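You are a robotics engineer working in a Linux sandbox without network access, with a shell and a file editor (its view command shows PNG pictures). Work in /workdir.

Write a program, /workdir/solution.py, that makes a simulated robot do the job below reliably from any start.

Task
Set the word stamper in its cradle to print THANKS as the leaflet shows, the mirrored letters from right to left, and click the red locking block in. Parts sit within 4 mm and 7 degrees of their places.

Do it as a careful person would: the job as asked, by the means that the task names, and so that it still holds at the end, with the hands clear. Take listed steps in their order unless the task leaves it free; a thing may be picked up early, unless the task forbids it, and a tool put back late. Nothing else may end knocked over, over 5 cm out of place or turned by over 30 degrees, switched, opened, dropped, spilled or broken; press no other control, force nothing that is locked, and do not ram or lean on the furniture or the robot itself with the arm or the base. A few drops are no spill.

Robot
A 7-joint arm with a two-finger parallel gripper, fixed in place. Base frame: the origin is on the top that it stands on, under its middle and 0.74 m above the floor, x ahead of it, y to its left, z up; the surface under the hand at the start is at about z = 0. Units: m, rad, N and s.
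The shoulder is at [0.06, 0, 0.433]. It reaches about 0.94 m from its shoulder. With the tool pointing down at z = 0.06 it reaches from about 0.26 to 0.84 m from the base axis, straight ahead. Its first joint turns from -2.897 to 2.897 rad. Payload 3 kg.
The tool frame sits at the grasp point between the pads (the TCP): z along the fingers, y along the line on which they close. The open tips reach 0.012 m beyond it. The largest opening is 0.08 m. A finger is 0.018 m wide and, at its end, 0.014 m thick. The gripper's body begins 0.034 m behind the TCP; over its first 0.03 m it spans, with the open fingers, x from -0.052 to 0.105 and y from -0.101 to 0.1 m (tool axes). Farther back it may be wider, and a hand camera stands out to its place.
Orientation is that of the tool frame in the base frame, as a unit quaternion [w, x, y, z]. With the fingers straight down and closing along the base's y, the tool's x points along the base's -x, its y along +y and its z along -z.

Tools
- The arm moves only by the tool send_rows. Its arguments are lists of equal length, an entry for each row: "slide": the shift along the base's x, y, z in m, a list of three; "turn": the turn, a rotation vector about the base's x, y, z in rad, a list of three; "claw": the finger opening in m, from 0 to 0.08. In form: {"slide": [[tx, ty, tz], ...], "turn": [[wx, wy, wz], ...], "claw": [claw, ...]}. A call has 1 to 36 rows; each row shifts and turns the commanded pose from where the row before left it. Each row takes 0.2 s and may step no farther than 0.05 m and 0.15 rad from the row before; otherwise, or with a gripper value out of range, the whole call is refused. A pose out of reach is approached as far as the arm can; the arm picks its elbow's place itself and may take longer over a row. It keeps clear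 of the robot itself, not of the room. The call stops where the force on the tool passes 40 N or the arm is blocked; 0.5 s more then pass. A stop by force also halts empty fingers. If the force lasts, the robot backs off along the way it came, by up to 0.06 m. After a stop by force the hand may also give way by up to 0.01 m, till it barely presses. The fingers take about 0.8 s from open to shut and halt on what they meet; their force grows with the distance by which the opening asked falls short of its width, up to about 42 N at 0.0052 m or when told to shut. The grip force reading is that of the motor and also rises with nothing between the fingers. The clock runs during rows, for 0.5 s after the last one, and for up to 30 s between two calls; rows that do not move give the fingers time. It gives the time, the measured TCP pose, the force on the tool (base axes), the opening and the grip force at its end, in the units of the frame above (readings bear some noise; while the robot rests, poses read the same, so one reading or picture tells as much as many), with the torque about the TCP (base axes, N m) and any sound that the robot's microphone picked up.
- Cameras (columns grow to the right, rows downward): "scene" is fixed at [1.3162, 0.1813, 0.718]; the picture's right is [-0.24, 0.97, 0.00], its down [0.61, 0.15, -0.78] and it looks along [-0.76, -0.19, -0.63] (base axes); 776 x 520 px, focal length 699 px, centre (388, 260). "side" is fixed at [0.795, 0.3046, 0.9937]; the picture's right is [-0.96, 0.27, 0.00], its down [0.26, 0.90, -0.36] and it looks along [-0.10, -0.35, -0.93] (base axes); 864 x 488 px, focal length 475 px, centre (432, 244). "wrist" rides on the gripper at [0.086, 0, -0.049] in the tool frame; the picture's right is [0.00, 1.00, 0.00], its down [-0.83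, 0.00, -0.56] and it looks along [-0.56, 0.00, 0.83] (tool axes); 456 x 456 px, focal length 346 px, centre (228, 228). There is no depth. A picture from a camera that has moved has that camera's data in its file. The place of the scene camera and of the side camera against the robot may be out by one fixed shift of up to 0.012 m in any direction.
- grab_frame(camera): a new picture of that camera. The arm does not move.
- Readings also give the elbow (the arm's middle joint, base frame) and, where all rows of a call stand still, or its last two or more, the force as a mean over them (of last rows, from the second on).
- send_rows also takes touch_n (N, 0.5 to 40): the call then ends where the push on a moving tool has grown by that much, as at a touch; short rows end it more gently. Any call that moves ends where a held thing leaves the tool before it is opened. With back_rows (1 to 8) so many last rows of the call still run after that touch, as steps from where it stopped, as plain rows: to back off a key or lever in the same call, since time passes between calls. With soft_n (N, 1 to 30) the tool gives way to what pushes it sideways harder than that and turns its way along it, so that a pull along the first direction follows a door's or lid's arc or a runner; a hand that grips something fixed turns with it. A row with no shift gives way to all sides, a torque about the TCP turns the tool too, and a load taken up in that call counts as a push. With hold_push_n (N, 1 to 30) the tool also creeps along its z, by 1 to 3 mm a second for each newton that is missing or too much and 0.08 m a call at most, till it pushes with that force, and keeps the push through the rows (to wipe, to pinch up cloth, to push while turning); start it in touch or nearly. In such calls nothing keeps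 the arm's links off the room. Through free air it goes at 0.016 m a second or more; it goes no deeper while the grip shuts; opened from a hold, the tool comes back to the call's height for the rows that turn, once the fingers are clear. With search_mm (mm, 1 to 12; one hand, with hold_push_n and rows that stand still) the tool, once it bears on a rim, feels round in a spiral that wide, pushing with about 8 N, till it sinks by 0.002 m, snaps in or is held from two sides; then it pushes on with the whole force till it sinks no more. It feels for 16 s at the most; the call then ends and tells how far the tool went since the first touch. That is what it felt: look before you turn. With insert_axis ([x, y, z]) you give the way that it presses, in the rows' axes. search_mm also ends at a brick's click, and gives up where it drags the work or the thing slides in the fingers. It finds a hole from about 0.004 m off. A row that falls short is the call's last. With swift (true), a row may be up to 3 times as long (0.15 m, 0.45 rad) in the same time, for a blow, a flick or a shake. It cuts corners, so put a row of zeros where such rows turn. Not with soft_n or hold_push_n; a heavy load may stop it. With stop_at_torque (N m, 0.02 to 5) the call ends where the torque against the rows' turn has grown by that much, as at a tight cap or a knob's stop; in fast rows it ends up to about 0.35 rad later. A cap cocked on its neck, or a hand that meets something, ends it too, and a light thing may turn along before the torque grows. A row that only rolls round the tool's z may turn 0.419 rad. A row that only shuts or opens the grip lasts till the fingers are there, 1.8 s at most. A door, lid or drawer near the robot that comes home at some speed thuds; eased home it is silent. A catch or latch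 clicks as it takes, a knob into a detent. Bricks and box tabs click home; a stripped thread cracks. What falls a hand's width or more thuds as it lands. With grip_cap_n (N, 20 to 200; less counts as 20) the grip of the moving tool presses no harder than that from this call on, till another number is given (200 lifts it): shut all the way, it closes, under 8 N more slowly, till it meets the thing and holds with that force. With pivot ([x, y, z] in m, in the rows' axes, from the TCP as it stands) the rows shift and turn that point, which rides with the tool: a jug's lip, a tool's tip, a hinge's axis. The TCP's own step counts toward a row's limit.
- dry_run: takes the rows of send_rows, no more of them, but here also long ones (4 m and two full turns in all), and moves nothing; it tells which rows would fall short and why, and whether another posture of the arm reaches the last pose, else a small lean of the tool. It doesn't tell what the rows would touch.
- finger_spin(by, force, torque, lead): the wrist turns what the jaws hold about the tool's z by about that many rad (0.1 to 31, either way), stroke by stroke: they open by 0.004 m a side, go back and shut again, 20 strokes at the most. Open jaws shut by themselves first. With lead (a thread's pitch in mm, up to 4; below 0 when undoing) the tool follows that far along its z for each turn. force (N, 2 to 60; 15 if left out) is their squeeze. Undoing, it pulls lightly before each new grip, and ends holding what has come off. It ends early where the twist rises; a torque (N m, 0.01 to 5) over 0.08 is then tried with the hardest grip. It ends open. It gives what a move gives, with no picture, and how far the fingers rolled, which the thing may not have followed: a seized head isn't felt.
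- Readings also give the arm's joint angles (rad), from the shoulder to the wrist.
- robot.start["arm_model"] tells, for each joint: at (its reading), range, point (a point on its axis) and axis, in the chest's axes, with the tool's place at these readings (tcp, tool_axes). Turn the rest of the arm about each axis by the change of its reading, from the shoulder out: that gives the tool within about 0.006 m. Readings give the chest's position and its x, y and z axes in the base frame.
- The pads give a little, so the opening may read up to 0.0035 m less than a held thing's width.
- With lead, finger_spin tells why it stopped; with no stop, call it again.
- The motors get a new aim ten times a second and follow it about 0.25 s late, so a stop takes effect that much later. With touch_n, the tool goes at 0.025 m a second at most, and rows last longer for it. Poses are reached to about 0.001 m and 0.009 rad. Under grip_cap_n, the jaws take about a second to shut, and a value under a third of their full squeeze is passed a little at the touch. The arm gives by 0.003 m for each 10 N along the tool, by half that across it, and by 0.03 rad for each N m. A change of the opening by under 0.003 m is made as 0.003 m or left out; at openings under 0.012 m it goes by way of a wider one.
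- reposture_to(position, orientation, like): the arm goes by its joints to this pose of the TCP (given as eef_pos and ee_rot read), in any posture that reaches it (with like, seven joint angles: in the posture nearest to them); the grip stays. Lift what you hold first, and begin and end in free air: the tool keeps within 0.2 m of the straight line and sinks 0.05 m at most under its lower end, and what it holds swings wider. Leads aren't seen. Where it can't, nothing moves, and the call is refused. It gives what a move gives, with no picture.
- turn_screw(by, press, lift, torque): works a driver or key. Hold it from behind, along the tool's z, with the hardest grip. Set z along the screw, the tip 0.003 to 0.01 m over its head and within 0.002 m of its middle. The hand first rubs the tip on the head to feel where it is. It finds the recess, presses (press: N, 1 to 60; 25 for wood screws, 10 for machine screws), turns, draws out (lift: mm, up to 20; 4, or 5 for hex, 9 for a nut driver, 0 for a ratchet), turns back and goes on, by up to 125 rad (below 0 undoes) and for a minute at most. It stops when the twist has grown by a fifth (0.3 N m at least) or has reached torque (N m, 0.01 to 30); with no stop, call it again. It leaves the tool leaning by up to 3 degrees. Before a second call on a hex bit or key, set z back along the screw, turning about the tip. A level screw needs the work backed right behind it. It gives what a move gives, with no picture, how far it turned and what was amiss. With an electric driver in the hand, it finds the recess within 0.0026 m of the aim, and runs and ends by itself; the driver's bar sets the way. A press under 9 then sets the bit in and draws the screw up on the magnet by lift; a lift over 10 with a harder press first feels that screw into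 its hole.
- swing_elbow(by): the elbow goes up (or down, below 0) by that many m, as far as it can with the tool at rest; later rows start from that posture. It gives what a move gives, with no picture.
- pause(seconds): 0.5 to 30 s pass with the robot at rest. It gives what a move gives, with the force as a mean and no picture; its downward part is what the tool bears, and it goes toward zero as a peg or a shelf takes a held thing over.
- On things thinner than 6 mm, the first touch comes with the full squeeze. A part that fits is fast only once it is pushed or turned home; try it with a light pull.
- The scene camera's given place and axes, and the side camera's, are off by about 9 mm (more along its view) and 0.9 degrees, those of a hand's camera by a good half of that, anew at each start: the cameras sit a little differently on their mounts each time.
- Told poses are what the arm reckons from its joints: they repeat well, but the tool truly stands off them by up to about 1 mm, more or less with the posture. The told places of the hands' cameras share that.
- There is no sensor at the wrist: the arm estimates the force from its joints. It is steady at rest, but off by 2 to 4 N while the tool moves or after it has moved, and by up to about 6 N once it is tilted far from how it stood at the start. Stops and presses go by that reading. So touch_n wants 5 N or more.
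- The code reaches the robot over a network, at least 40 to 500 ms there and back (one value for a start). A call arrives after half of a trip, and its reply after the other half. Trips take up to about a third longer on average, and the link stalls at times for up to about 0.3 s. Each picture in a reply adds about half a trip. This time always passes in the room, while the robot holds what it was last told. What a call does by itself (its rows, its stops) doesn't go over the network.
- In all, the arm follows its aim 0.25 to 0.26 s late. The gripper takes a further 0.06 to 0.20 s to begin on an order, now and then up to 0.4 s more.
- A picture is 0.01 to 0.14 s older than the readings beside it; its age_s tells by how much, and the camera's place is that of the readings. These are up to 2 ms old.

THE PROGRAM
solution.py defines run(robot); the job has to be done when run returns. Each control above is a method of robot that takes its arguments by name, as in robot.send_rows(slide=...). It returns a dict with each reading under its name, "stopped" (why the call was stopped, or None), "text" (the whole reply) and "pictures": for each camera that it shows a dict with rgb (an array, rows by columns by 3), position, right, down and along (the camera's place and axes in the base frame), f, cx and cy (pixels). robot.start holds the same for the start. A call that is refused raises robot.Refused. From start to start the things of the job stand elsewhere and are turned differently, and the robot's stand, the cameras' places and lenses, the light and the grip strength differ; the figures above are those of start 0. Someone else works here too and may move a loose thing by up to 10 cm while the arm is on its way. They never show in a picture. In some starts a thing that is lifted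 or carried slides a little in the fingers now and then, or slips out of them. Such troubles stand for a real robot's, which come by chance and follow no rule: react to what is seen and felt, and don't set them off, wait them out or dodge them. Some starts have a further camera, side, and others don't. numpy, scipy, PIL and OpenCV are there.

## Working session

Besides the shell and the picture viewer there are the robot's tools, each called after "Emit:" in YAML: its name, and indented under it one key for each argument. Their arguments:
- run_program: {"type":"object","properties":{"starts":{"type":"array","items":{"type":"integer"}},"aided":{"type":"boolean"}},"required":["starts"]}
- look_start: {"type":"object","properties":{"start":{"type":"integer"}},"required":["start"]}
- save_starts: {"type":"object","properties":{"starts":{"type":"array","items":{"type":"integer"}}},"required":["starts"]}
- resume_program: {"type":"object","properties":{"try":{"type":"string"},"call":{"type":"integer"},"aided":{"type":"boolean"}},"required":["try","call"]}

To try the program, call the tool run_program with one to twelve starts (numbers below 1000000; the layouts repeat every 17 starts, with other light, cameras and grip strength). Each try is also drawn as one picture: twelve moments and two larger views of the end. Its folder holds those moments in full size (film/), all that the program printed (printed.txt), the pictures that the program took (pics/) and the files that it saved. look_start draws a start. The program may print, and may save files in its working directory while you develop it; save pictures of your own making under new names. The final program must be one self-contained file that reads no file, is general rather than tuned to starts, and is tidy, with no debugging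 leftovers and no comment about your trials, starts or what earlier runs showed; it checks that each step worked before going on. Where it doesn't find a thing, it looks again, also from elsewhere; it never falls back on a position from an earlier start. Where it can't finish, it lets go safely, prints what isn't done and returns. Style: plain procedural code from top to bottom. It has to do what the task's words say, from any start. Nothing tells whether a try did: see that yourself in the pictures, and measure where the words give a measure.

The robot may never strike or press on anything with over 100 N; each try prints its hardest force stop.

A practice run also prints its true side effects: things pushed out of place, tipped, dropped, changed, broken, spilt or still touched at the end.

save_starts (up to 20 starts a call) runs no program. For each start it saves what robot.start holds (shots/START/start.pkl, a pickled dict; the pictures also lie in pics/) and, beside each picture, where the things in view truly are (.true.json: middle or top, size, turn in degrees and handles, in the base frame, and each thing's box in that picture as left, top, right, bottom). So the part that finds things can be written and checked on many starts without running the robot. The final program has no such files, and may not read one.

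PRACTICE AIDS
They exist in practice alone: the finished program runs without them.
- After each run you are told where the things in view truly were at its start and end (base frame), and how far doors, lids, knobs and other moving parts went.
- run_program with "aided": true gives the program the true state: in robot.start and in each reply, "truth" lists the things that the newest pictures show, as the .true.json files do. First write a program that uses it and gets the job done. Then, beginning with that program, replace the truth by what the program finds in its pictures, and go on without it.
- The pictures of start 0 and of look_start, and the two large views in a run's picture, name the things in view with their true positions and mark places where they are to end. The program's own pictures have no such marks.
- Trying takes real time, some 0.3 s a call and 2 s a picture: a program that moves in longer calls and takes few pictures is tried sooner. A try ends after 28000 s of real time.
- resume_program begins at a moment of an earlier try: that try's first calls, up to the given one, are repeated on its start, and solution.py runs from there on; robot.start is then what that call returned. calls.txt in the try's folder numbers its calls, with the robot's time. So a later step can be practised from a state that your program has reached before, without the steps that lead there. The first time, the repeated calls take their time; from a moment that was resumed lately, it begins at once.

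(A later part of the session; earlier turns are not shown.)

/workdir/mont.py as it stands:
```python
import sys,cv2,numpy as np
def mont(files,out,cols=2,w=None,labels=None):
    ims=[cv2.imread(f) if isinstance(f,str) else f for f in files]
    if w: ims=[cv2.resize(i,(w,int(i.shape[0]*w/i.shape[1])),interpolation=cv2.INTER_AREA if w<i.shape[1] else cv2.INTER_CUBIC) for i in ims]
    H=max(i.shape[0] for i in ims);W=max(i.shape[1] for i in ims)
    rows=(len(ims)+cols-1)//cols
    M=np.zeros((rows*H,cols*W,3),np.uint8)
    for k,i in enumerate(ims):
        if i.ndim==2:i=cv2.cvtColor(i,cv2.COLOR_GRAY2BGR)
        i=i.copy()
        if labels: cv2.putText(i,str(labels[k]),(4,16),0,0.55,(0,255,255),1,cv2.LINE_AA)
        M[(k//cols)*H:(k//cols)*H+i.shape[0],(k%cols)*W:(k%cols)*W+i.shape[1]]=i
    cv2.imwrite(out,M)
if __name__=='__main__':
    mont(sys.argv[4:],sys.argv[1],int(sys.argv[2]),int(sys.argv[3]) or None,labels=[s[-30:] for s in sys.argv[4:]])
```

View /workdir/v/a.png

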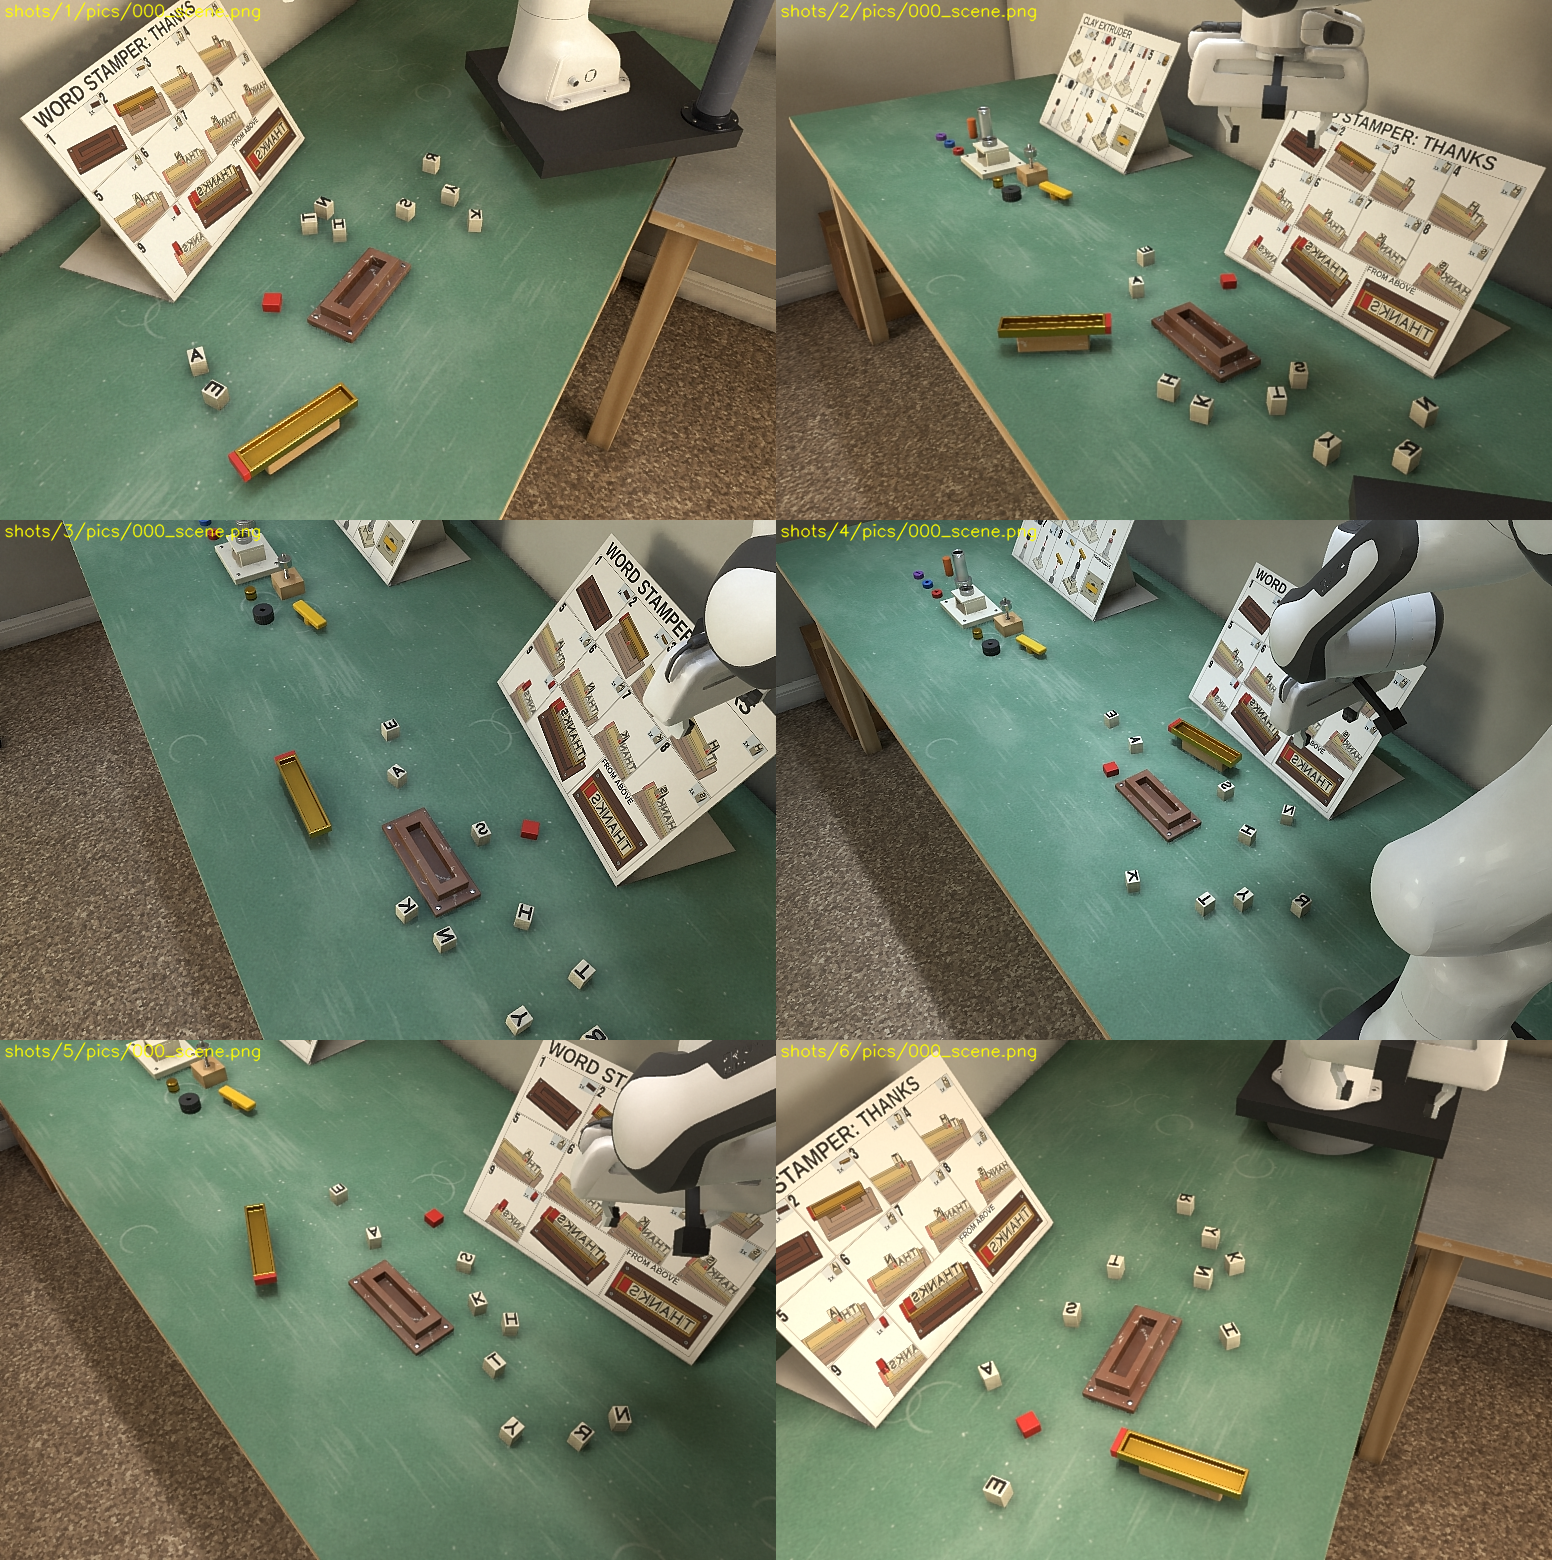

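View /workdir/v/b.png

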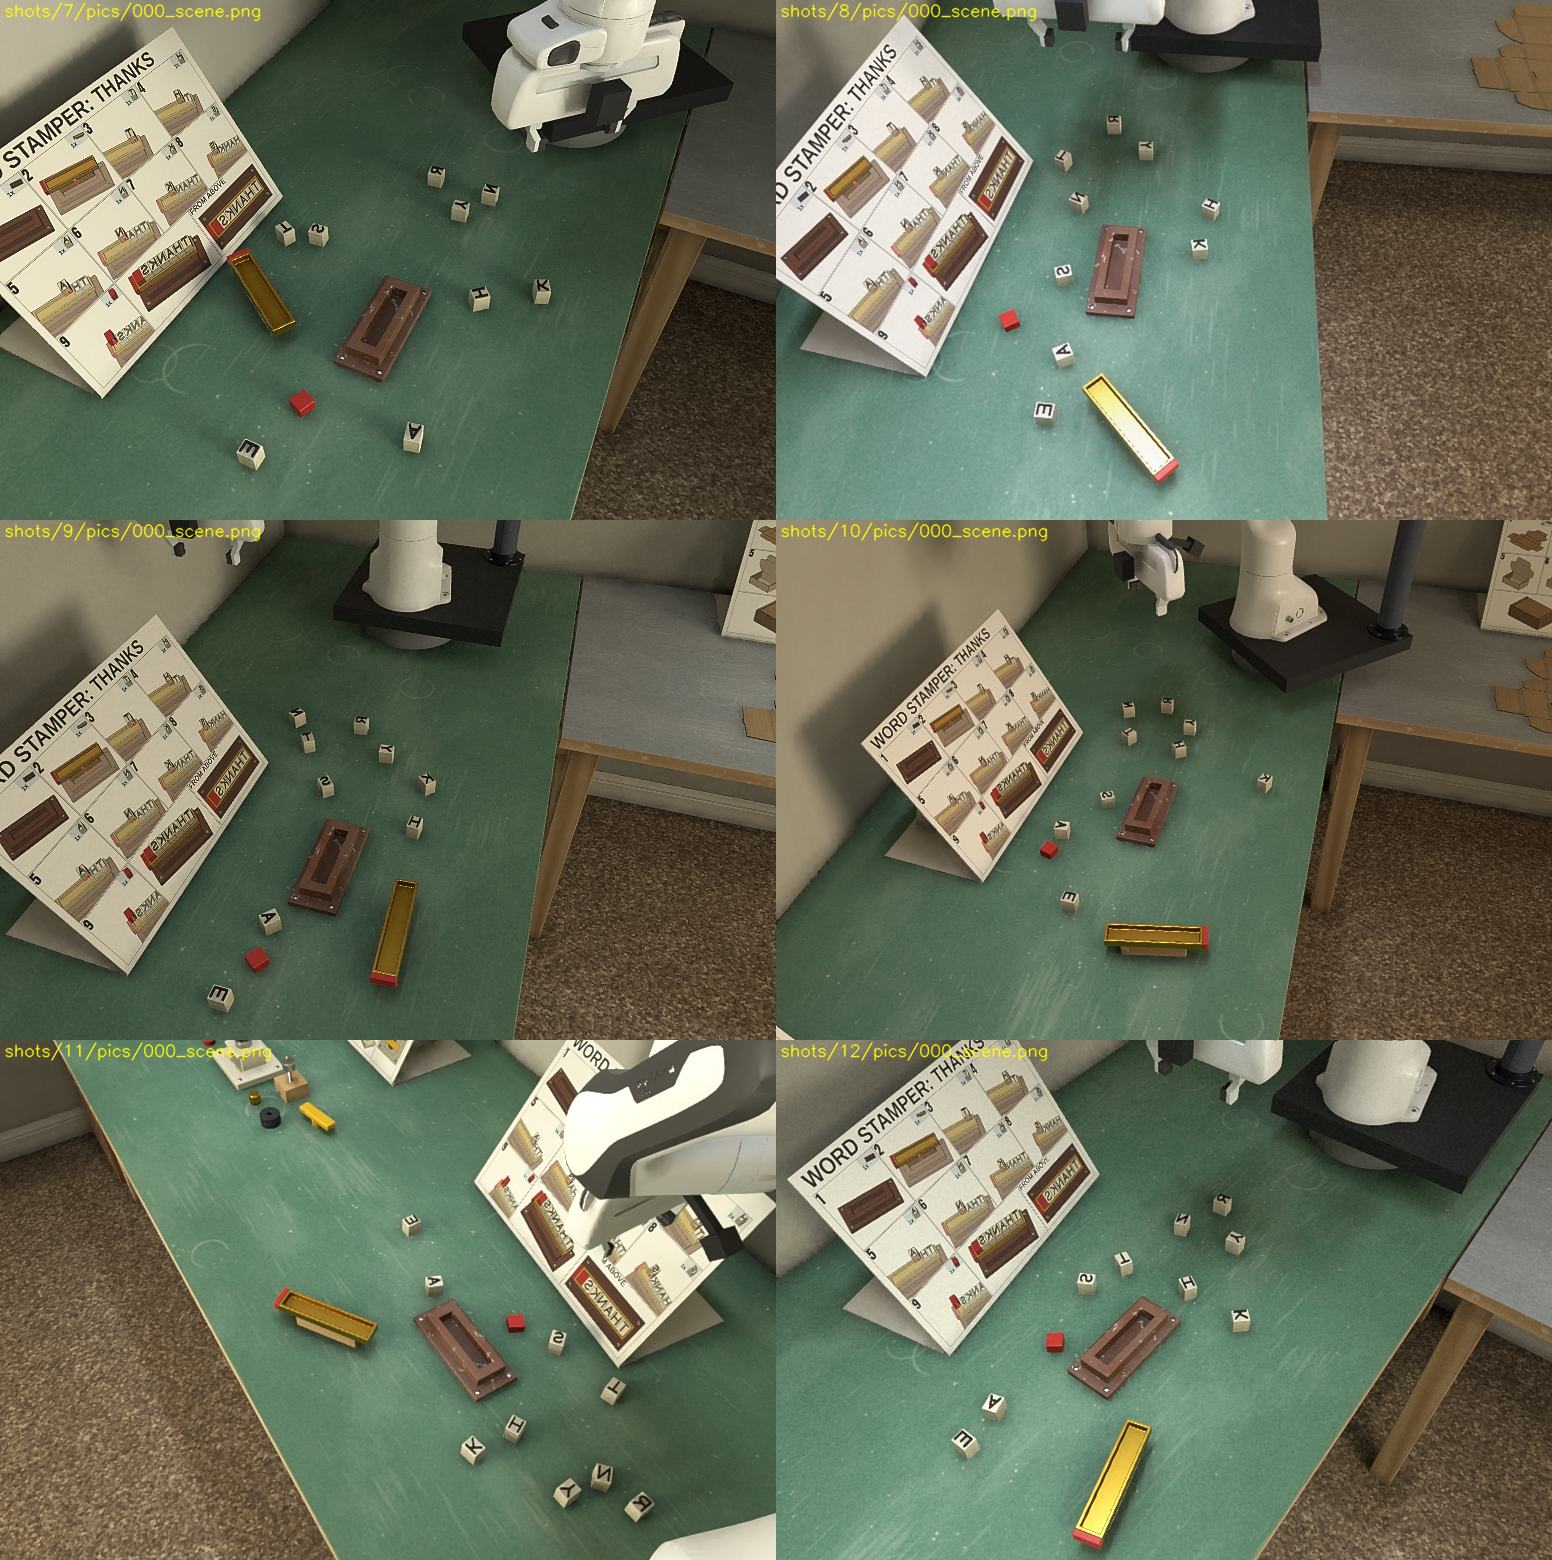

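```bash
cd /workdir; python3 mont.py v/d.png 3 640 shots/{1,2,3,4,5,6,7,8,9,10,11,12,13,14,16}/pics/000_side.png
```

```text
(no output)
```

View /workdir/v/d.png

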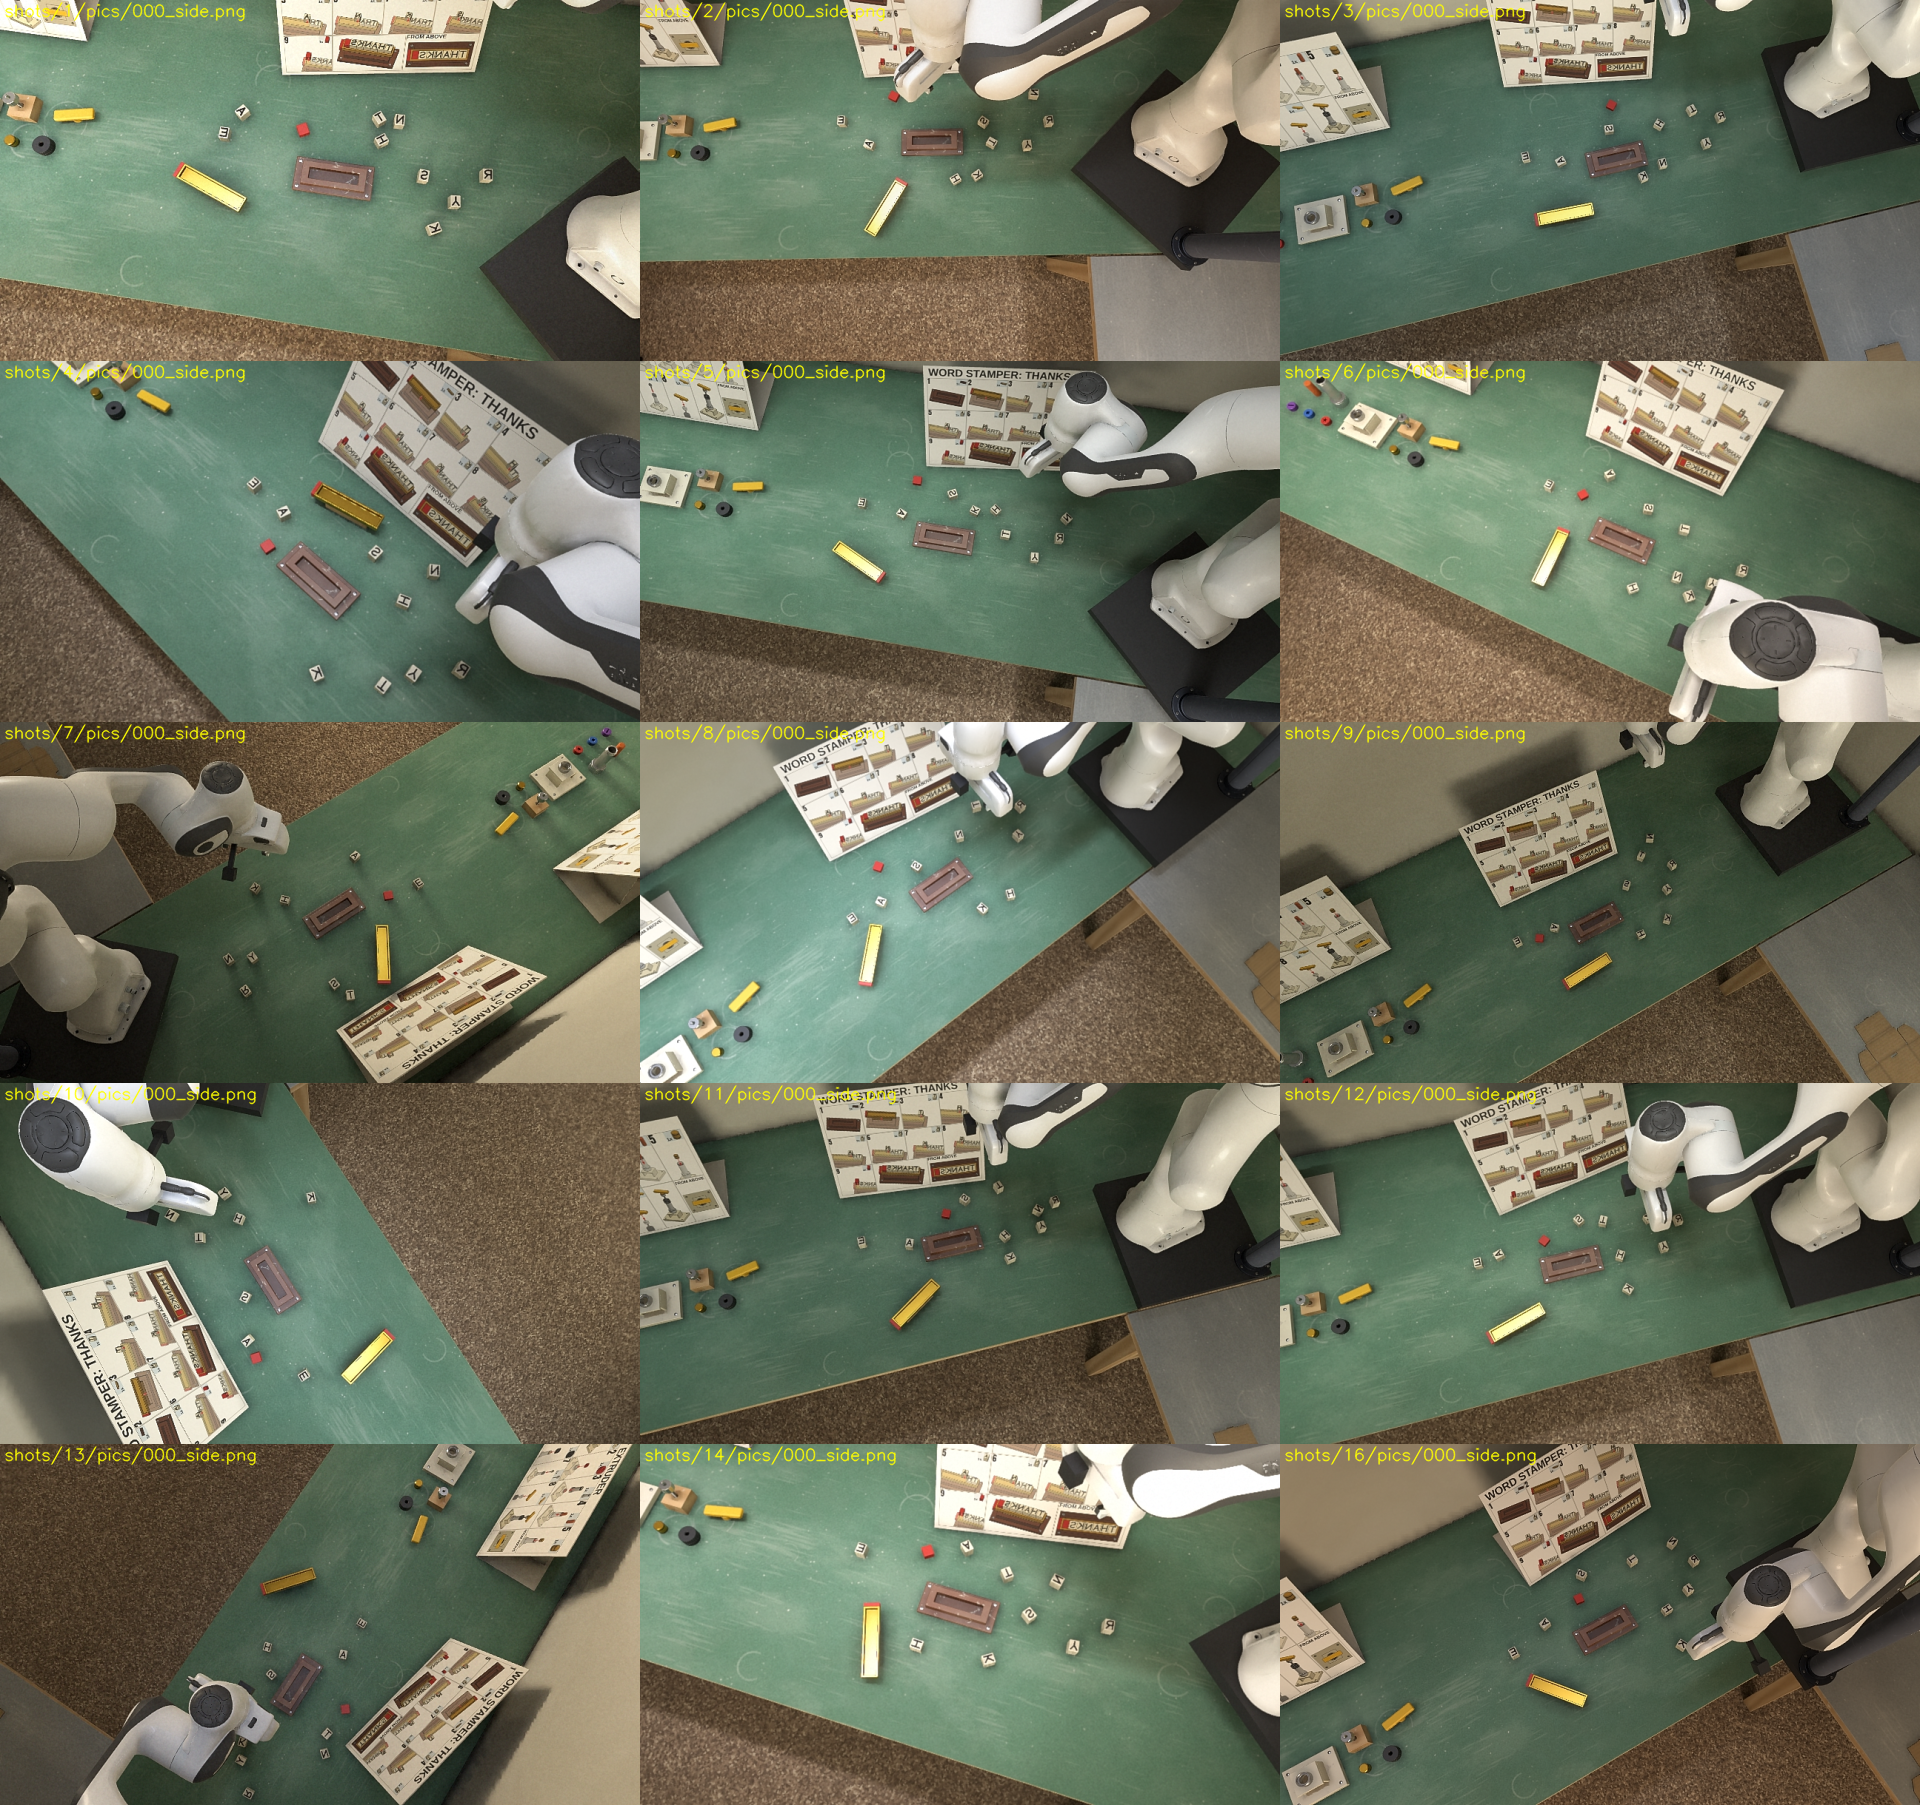

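Emit:
look_start:
  start: 3

```text
time: 0.0
eef_pos: [0.4508, -0.1792, 0.345]
ee_rot: [0.0, 0.0, 1.0, 0.0]
wrist_force: [0.0, 0.0, 0.0]
ft_torque: [0.0, 0.0, 0.0]
opening: 0.0802
grasp_force: 0.1
joint angles: [0.248, -0.293, -0.682, 2.562, -0.25, 0.824, -0.243]
elbow: [0.0442, -0.058, 0.7542]
chest position: [0.0001, -0.0001, 0.4331]
chest axes: [[1.0, -0.0002, 0.0], [0.0002, 1.0, 0.0], [0.0, 0.0, 1.0]]
pictures: runs/002_start3/pics/000_scene.png, runs/002_start3/pics/000_wrist.png, runs/002_start3/pics/000_side.png
```

```bash
cd /workdir; cat > solution.py <<'E'
import numpy as np, pickle
from scipy.spatial.transform import Rotation as Rot
def pose(r):
    q=r['ee_rot']; return np.array(r['eef_pos']), Rot.from_quat([q[1],q[2],q[3],q[0]]).as_matrix()
def go(robot,S,p,R,claw=0.08):
    p0,R0=S['p'],S['R']
    d=np.array(p)-p0; w=Rot.from_matrix(R@R0.T).as_rotvec()
    n=int(max(1,np.ceil(np.linalg.norm(d)/0.03),np.ceil(np.linalg.norm(w)/0.12)))
    r=robot.send_rows(slide=[list(d/n)]*n,turn=[list(w/n)]*n,claw=[claw]*n)
    S['p'],S['R']=pose(r)
    print('err',np.round(S['p']-p,4),r['stopped'],list(r.get('pictures',{})))
    return r
CAM=np.array([0.086,0,-0.049]); 
def look(target,along,right,dist):
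    along=np.array(along,float);along/=np.linalg.norm(along)
    right=np.array(right,float);right-=along*(right@along);right/=np.linalg.norm(right)
    down=np.cross(along,right)
    C=np.array([[0,1,0],[-0.8265,0,-0.5629],[-0.5629,0,0.8265]]).T
    R=np.stack([right,down,along],1)@C.T
    u,s,vt=np.linalg.svd(R);R=u@vt
    return np.array(target)-along*dist-R@CAM,R
def run(robot):
    S={};S['p'],S['R']=pose(robot.start)
    T={t['name']:t for t in robot.start['truth']}
    print(robot.start['truth'])
    L=T['stamper leaflet'];c=np.array(L['centre']);a=np.radians(L['yaw'])
    ex=np.array([np.cos(a),np.sin(a),0]);ey=np.array([-np.sin(a),np.cos(a),0]);ez=np.array([0,0,1.])
    n=-ey*np.cos(0.5)+ez*np.sin(0.5); up=ey*np.sin(0.5)+ez*np.cos(0.5)
    r=go(robot,S,[0.5,0.0,0.33],S['R'])
    print(r['text'])
    k=0
    for u,v,d in [(0,0.02,0.36),(-0.12,0.05,0.19),(0,0.05,0.19),(0.12,0.05,0.19),(0.12,-0.05,0.19),(0,-0.05,0.19),(-0.12,-0.05,0.19)]:
        p,R=look(c-ey*0.02+ex*u+up*v,-n-ez*0.15,ex,d)
        print(p)
        r=go(robot,S,p,R)
        f=robot.grab_frame(camera='wrist')
        print(f['text'])
    go(robot,S,[0.5,0.0,0.33],S['R'])
E
```

```text
(no output)
```

View /workdir/runs/002_start3/pics/000_scene.png

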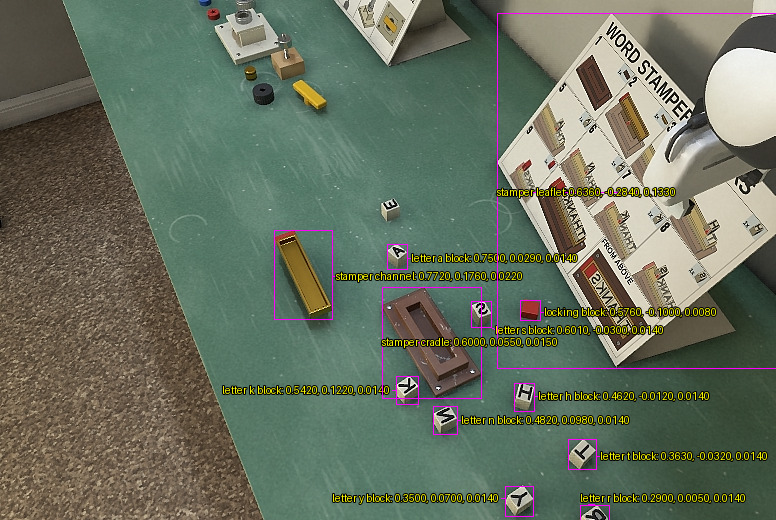

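Emit:
run_program:
  starts: [3]
  aided: true

```text
start 3: the program ran to its end; ended at 23 s after 16 calls; force stops 0; side effects: none; picture: runs/003_start3/film.png
truly, at the start (base frame, m): stamper channel middle [0.772, 0.176, 0.022], turned 178.0 degrees; letter t block middle [0.363, -0.032, 0.014], turned 15.0 degrees; letter h block middle [0.462, -0.012, 0.014], turned 44.0 degrees; letter a block middle [0.75, 0.029, 0.014], turned -73.0 degrees; letter n block middle [0.482, 0.098, 0.014], turned 180.0 degrees; letter k block middle [0.542, 0.122, 0.014], turned -170.0 degrees; letter s block middle [0.601, -0.03, 0.014], turned 85.0 degrees; locking block middle [0.576, -0.1, 0.008], turned 139.0 degrees; stamper leaflet middle [0.636, -0.284, 0.133], turned 170.0 degrees; letter r block middle [0.29, 0.005, 0.014], turned -175.0 degrees; letter y block middle [0.35, 0.07, 0.014], turned 5.0 degrees; stamper cradle middle [0.6, 0.055, 0.015], turned 180.0 degrees
truly, at the end (base frame, m): stamper channel middle [0.772, 0.176, 0.022], turned 178.0 degrees; letter t block middle [0.363, -0.032, 0.014], turned 15.0 degrees; letter h block middle [0.462, -0.012, 0.014], turned 44.0 degrees; letter a block middle [0.75, 0.029, 0.014], turned -73.0 degrees; letter n block middle [0.482, 0.098, 0.014], turned 180.0 degrees; letter k block middle [0.542, 0.122, 0.014], turned -170.0 degrees; letter s block middle [0.601, -0.03, 0.014], turned 85.0 degrees; locking block middle [0.576, -0.1, 0.008], turned 139.0 degrees; stamper cradle middle [0.6, 0.055, 0.015], turned 180.0 degrees; letter y block middle [0.35, 0.07, 0.014], turned 5.0 degrees; letter r block middle [0.29, 0.005, 0.014], turned -175.0 degrees; stamper leaflet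 middle [0.636, -0.284, 0.133], turned 170.0 degrees
r h block', 'centre': [0.462, -0.012, 0.014], 'size': [0.02, 0.024, 0.028], 'yaw': 44.0, 'tilt': 0, 'foot_top_z': [0.0, 0.029]}, {'name': 'letter a block', 'centre': [0.75, 0.029, 0.014], 'size': [0.02, 0.024, 0.028], 'yaw': -73.0, 'tilt': 0, 'foot_top_z': [0.0, 0.029]}, {'name': 'letter n block', 'centre': [0.482, 0.098, 0.014], 'size': [0.02, 0.024, 0.028], 'yaw': 180.0, 'tilt': 0, 'foot_top_z': [0.0, 0.029]}, {'name': 'letter k block', 'centre': [0.542, 0.122, 0.014], 'size': [0.02, 0.024, 0.028], 'yaw': -170.0, 'tilt': 0, 'foot_top_z': [0.0, 0.029]}, {'name': 'letter s block', 'centre': [0.601, -0.03, 0.014], 'size': [0.02, 0.024, 0.028], 'yaw': 85.0, 'tilt': 0, 'foot_top_z': [0.0, 0.029]}, {'name': 'locking block', 'centre': [0.576, -0.1, 0.008], 'size': [0.016, 0.024, 0.023], 'yaw': 139.0, 'tilt': 90, 'foot_top_z': [0.0, 0.016]}, {'name': 'stamper leaflet', 'centre': [0.636, -0.284, 0.133], 'size': [0.42, 0.193, 0.265], 'yaw': 170.0, 'tilt': 0, 'foot_top_z': [0.0, 0.265]}, {'name': 'letter r block', 'centre': [0.29, 0.005, 0.014], 'size': [0.02, 0.024, 0.028], 'yaw': -175.0, 'tilt': 0, 'foot_top_z': [0.0, 0.029]}, {'name': 'letter y block', 'centre': [0.35, 0.07, 0.014], 'size': [0.02, 0.024, 0.028], 'yaw': 5.0, 'tilt': 0, 'foot_top_z': [0.0, 0.029]}, {'name': 'stamper cradle', 'centre': [0.6, 0.055, 0.015], 'size': [0.164, 0.072, 0.03], 'yaw': 180.0, 'tilt': 0, 'foot_top_z': [0.0, 0.03]}]
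err [0.0002 0.0002 0.0004] None []
time: 2.0
eef_pos: [0.5002, 0.0002, 0.3304]
ee_rot: [0.0, 0.0, 1.0, -0.001]
wrist_force: [0.7, -0.9, 1.1]
ft_torque: [-0.06, 0.04, -0.02]
opening: 0.0802
grasp_force: 0.0
joint angles: [0.422, -0.187, -0.426, 2.55, -0.113, 0.766, 0.086]
elbow: [0.0881, -0.025, 0.7569]
joints allow a turn about the tool's z of: [2.094, -4.363]
chest position: [0.0001, -0.0001, 0.4331]
chest axes: [[1.0, 0.0, 0.0], [0.0, 1.0, 0.0], [0.0, 0.0, 1.0]]
[ 0.68046283 -0.03183875  0.27320196]
err [-0.0001 -0.0004 -0.0005] None []
taken
[ 0.77215407 -0.20288438  0.20045012]
err [-0.0003 -0.      0.0004] None []
taken
[ 0.65397714 -0.18204659  0.20045012]
err [-0.0009  0.0002 -0.0006] None []
taken
[ 0.53580021 -0.16120881  0.20045012]
err [ 0.0006 -0.0005  0.0004] None []
taken
[ 0.54412534 -0.11399461  0.11269186]
err [-0.0004  0.0003 -0.0006] None []
taken
[ 0.66230227 -0.1348324   0.11269186]
err [-0.0002 -0.0005 -0.0004] None []
taken
[ 0.7804792  -0.15567018  0.11269186]
err [-0.0166  0.0032  0.0018] None []
taken
err [-0.0006 -0.0011 -0.0008] None []
```

```bash
cd /workdir; ls -R runs/003_start3; cat runs/003_start3/calls.txt; python3 mont.py v/a.png 3 684 $(ls runs/003_start3/pics/*wrist.png | tail -6)
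```

```text
runs/003_start3:
calls.txt
film
film.png
pics
printed.txt
solution.py

runs/003_start3/film:
00_0s.png
01_0s.png
02_6s.png
03_6s.png
04_6s.png
05_12s.png
06_12s.png
07_19s.png
08_19s.png
09_19s.png
10_23s.png
11_23s.png

runs/003_start3/pics:
000_scene.json
000_scene.png
000_side.json
000_side.png
000_wrist.json
000_wrist.png
004_wrist.json
004_wrist.png
006_wrist.json
006_wrist.png
008_wrist.json
008_wrist.png
011_wrist.json
011_wrist.png
013_wrist.json
013_wrist.png
015_wrist.json
015_wrist.png
018_wrist.json
018_wrist.png
1 2.0 s send_rows
2 6.2 s send_rows
3 6.4 s grab_frame
4 8.7 s send_rows
5 8.9 s grab_frame
6 10.5 s send_rows
7 10.8 s grab_frame
8 12.4 s send_rows
9 12.6 s grab_frame
10 14.3 s send_rows
11 14.5 s grab_frame
12 16.3 s send_rows
13 16.5 s grab_frame
14 18.6 s send_rows
15 18.8 s grab_frame
16 22.4 s send_rows
```

View /workdir/v/a.png

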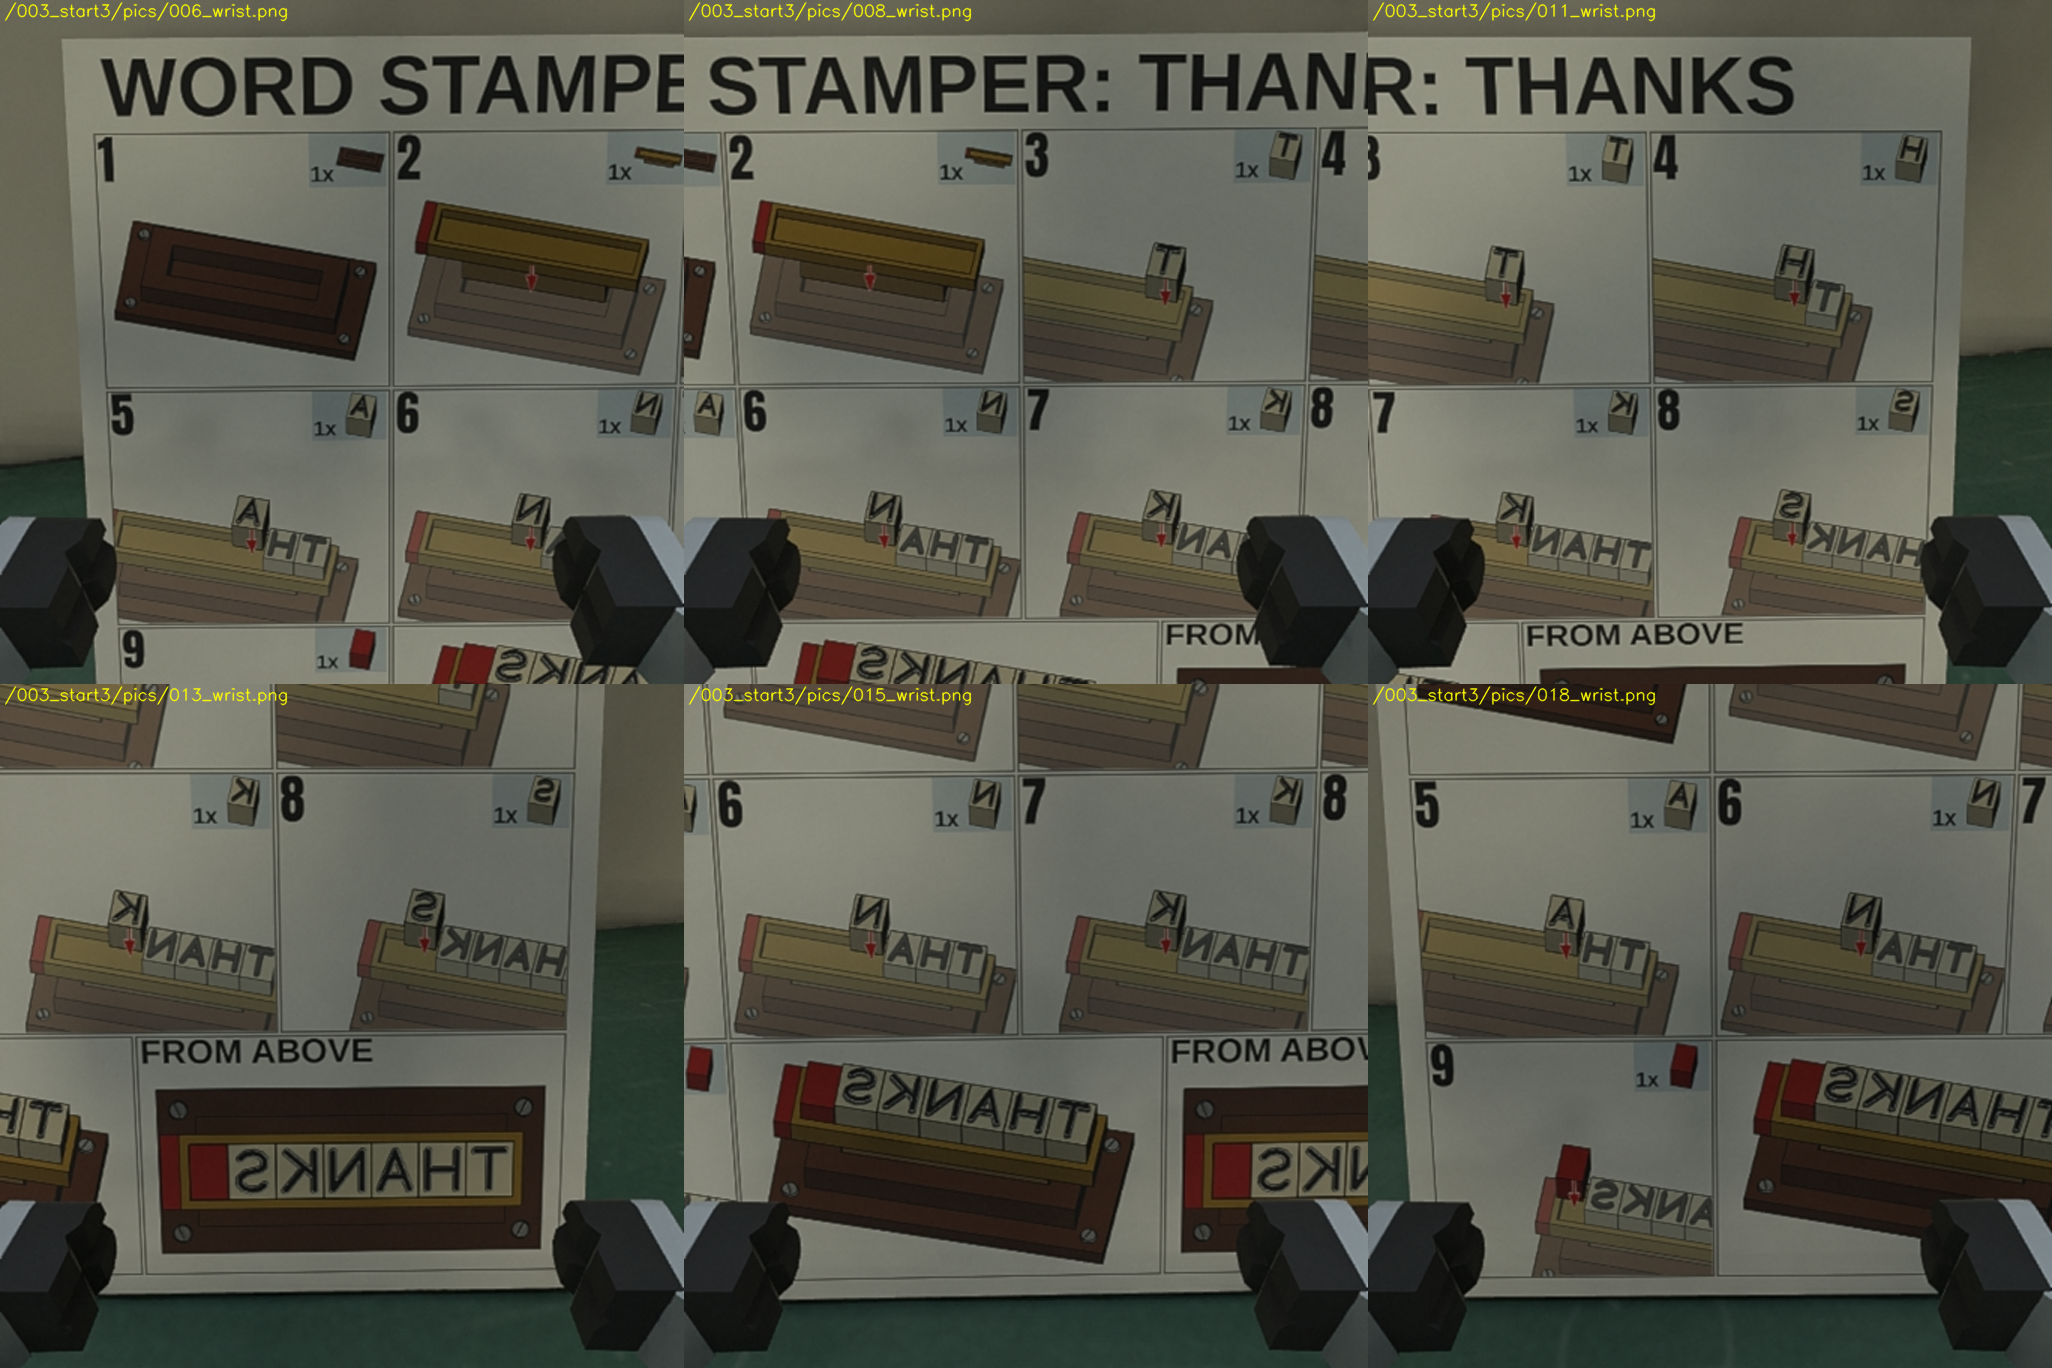

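```bash
cd /workdir; python3 - <<'E'
s=open('solution.py').read()
s=s[:s.index('def run(robot)')]
s+='''
def Rz(a): return Rot.from_rotvec([0,0,a]).as_matrix()
def run(robot):
    S={};S['p'],S['R']=pose(robot.start)
    T={t['name']:t for t in robot.start['truth']}
    R0=S['R']
    go(robot,S,[0.5,0.0,0.25],R0)
    def shots(name,views,dz=0):
        c=np.array(T[name]['centre'])+[0,0,dz]
        for az,el,d in views:
            az=np.radians(az);el=np.radians(el)
            al=np.array([np.cos(az)*np.cos(el),np.sin(az)*np.cos(el),-np.sin(el)])
            p,R=look(c,al,[-np.sin(az),np.cos(az),0],d)
            go(robot,S,S['p']+[0,0,0.03],S['R'])
            r=go(robot,S,p+[0,0,0.03],R)
            r=go(robot,S,p,R)
            f=robot.grab_frame(camera='wrist')
            print(name,np.degrees(az),np.degrees(el),d,p)
    shots('locking block',[(0,85,0.125),(0,45,0.15),(-60,45,0.15),(60,45,0.15),(120,45,0.15),(-120,45,0.15)])
    shots('letter h block',[(-100,45,0.15),(0,85,0.13),(0,45,0.15),(90,45,0.15)])
    shots('stamper cradle',[(90,45,0.2),(90,88,0.18),(0,88,0.18),(0,55,0.2)])
    shots('stamper channel',[(0,50,0.2),(0,70,0.2),(70,35,0.2),(80,70,0.17)])
'''
open('solution.py','w').write(s)
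E
```

```text
(no output)
```

Emit:
run_program:
  starts: [3]
  aided: true

```text
start 3: the program ran to its end; ended at 91 s after 73 calls; force stops 0; side effects: none; picture: runs/004_start3/film.png
truly, at the start (base frame, m): stamper channel middle [0.772, 0.176, 0.022], turned 178.0 degrees; letter t block middle [0.363, -0.032, 0.014], turned 15.0 degrees; letter h block middle [0.462, -0.012, 0.014], turned 44.0 degrees; letter a block middle [0.75, 0.029, 0.014], turned -73.0 degrees; letter n block middle [0.482, 0.098, 0.014], turned 180.0 degrees; letter k block middle [0.542, 0.122, 0.014], turned -170.0 degrees; letter s block middle [0.601, -0.03, 0.014], turned 85.0 degrees; locking block middle [0.576, -0.1, 0.008], turned 139.0 degrees; stamper leaflet middle [0.636, -0.284, 0.133], turned 170.0 degrees; letter r block middle [0.29, 0.005, 0.014], turned -175.0 degrees; letter y block middle [0.35, 0.07, 0.014], turned 5.0 degrees; stamper cradle middle [0.6, 0.055, 0.015], turned 180.0 degrees
truly, at the end (base frame, m): stamper channel middle [0.772, 0.176, 0.022], turned 178.0 degrees; letter t block middle [0.363, -0.032, 0.014], turned 15.0 degrees; letter h block middle [0.462, -0.012, 0.014], turned 44.0 degrees; letter a block middle [0.75, 0.029, 0.014], turned -73.0 degrees; letter n block middle [0.482, 0.098, 0.014], turned 180.0 degrees; letter k block middle [0.542, 0.122, 0.014], turned -170.0 degrees; letter s block middle [0.601, -0.03, 0.014], turned 85.0 degrees; locking block middle [0.576, -0.1, 0.008], turned 139.0 degrees; letter e block middle [0.84, -0.005, 0.014], turned 180.0 degrees; stamper cradle middle [0.6, 0.055, 0.015], turned 180.0 degrees; tee handle middle [1.165, 0.0, 0.012], turned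 -168.0 degrees
one []
err [ 0.0004 -0.0007 -0.0002] None []
err [-0.0002 -0.      0.    ] None []
locking block 119.99999999999999 45.0 0.15 [ 0.58221987 -0.11077314  0.08195493]
err [0.0002 0.0005 0.0004] None []
err [0.0001 0.0005 0.0006] None []
err [ 0.0001 -0.0002 -0.0003] None []
locking block -119.99999999999999 45.0 0.15 [ 0.58221987 -0.08922686  0.08195493]
err [-0.0008  0.0001  0.    ] None []
err [ 0.0004 -0.0001  0.0006] None []
err [-0.0003 -0.0003 -0.0009] None []
letter h block -100.0 45.0 0.15 [4.64160140e-01 2.50762208e-04 8.79549274e-02]
err [ 0.0002 -0.0008  0.0005] None []
err [-0.0341  0.011   0.0267] None []
err [-0.0343  0.0107  0.0564] None []
letter h block 0.0 85.0 0.13 [ 0.50175102 -0.012       0.05872498]
err [ 0.0004  0.0014 -0.0266] None []
err [0.018  0.0118 0.0002] None []
err [0.0181 0.0118 0.0303] None []
letter h block 0.0 45.0 0.15 [ 0.44956025 -0.012       0.08795493]
err [-0.0002  0.     -0.0257] None []
err [ 0.0004  0.0012 -0.0004] None []
err [-0.0003 -0.0002 -0.0004] None []
letter h block 90.0 45.0 0.15 [ 0.462      -0.02443975  0.08795493]
err [ 0.0002 -0.0006  0.0002] None []
err [ 0.0001  0.001  -0.0005] None []
err [ 0.     -0.0001  0.0003] None []
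stamper cradle 90.0 45.0 0.2 [0.6        0.00720491 0.12431027]
err [-0.0002 -0.0005 -0.0002] None []
err [-0.0002 -0.0001  0.0008] None []
err [ 0.0002 -0.0001 -0.0001] None []
stamper cradle 90.0 88.0 0.18 [0.6        0.0952923  0.10755282]
err [-0.0002  0.0007 -0.0003] None []
err [ 0.0004 -0.0001 -0.0007] None []
err [0.0007 0.0001 0.0008] None []
stamper cradle 0.0 88.0 0.18 [0.6402923  0.055      0.10755282]
err [-0.0009 -0.0001 -0.0012] None []
err [0.0002 0.0001 0.0001] None []
err [0.0004 0.0006 0.0004] None []
stamper cradle 0.0 55.0 0.2 [0.57191255 0.055      0.13094913]
err [-0.0007 -0.0001 -0.0002] None []
err [ 0.0008 -0.0011 -0.0003] None []
err [-0.0004  0.001   0.0005] None []
stamper channel 0.0 50.0 0.2 [0.7339138  0.176      0.13505992]
err [ 0.0002 -0.0005  0.0008] None []
err [-0.0001 -0.0004 -0.0002] None []
err [-0.0003  0.0005  0.0003] None []
stamper channel 0.0 70.0 0.2 [0.77487945 0.176      0.14126782]
err [ 0.0007 -0.0002 -0.001 ] None []
err [-0.0015 -0.0003 -0.0001] None []
err [0.0007 0.0002 0.0009] None []
stamper channel 70.0 35.0 0.2 [0.7494094  0.11393283 0.12135007]
err [-0.0006  0.     -0.0006] None []
err [ 0.0004 -0.0006 -0.0002] None []
err [-0.0007  0.001   0.0004] None []
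stamper channel 80.0 70.0 0.17 [0.77428175 0.18894043 0.11307704]
```

```bash
cd /workdir; python3 - <<'E'
import glob,cv2
from mont import mont
f=sorted(glob.glob('runs/004_start3/pics/*wrist.png'))[1:]
print(len(f))
def g(x): 
    return (255*(cv2.imread(x)/255.)**0.7).astype('uint8')
mont([g(x)[148:308,148:308] for x in f[:10]],'v/a.png',4,480)
mont([g(x)[40:400] for x in f[10:14]],'v/b.png',2,912)
mont([g(x)[40:400] for x in f[14:]],'v/c.png',2,912)
E
```

```text
18
```

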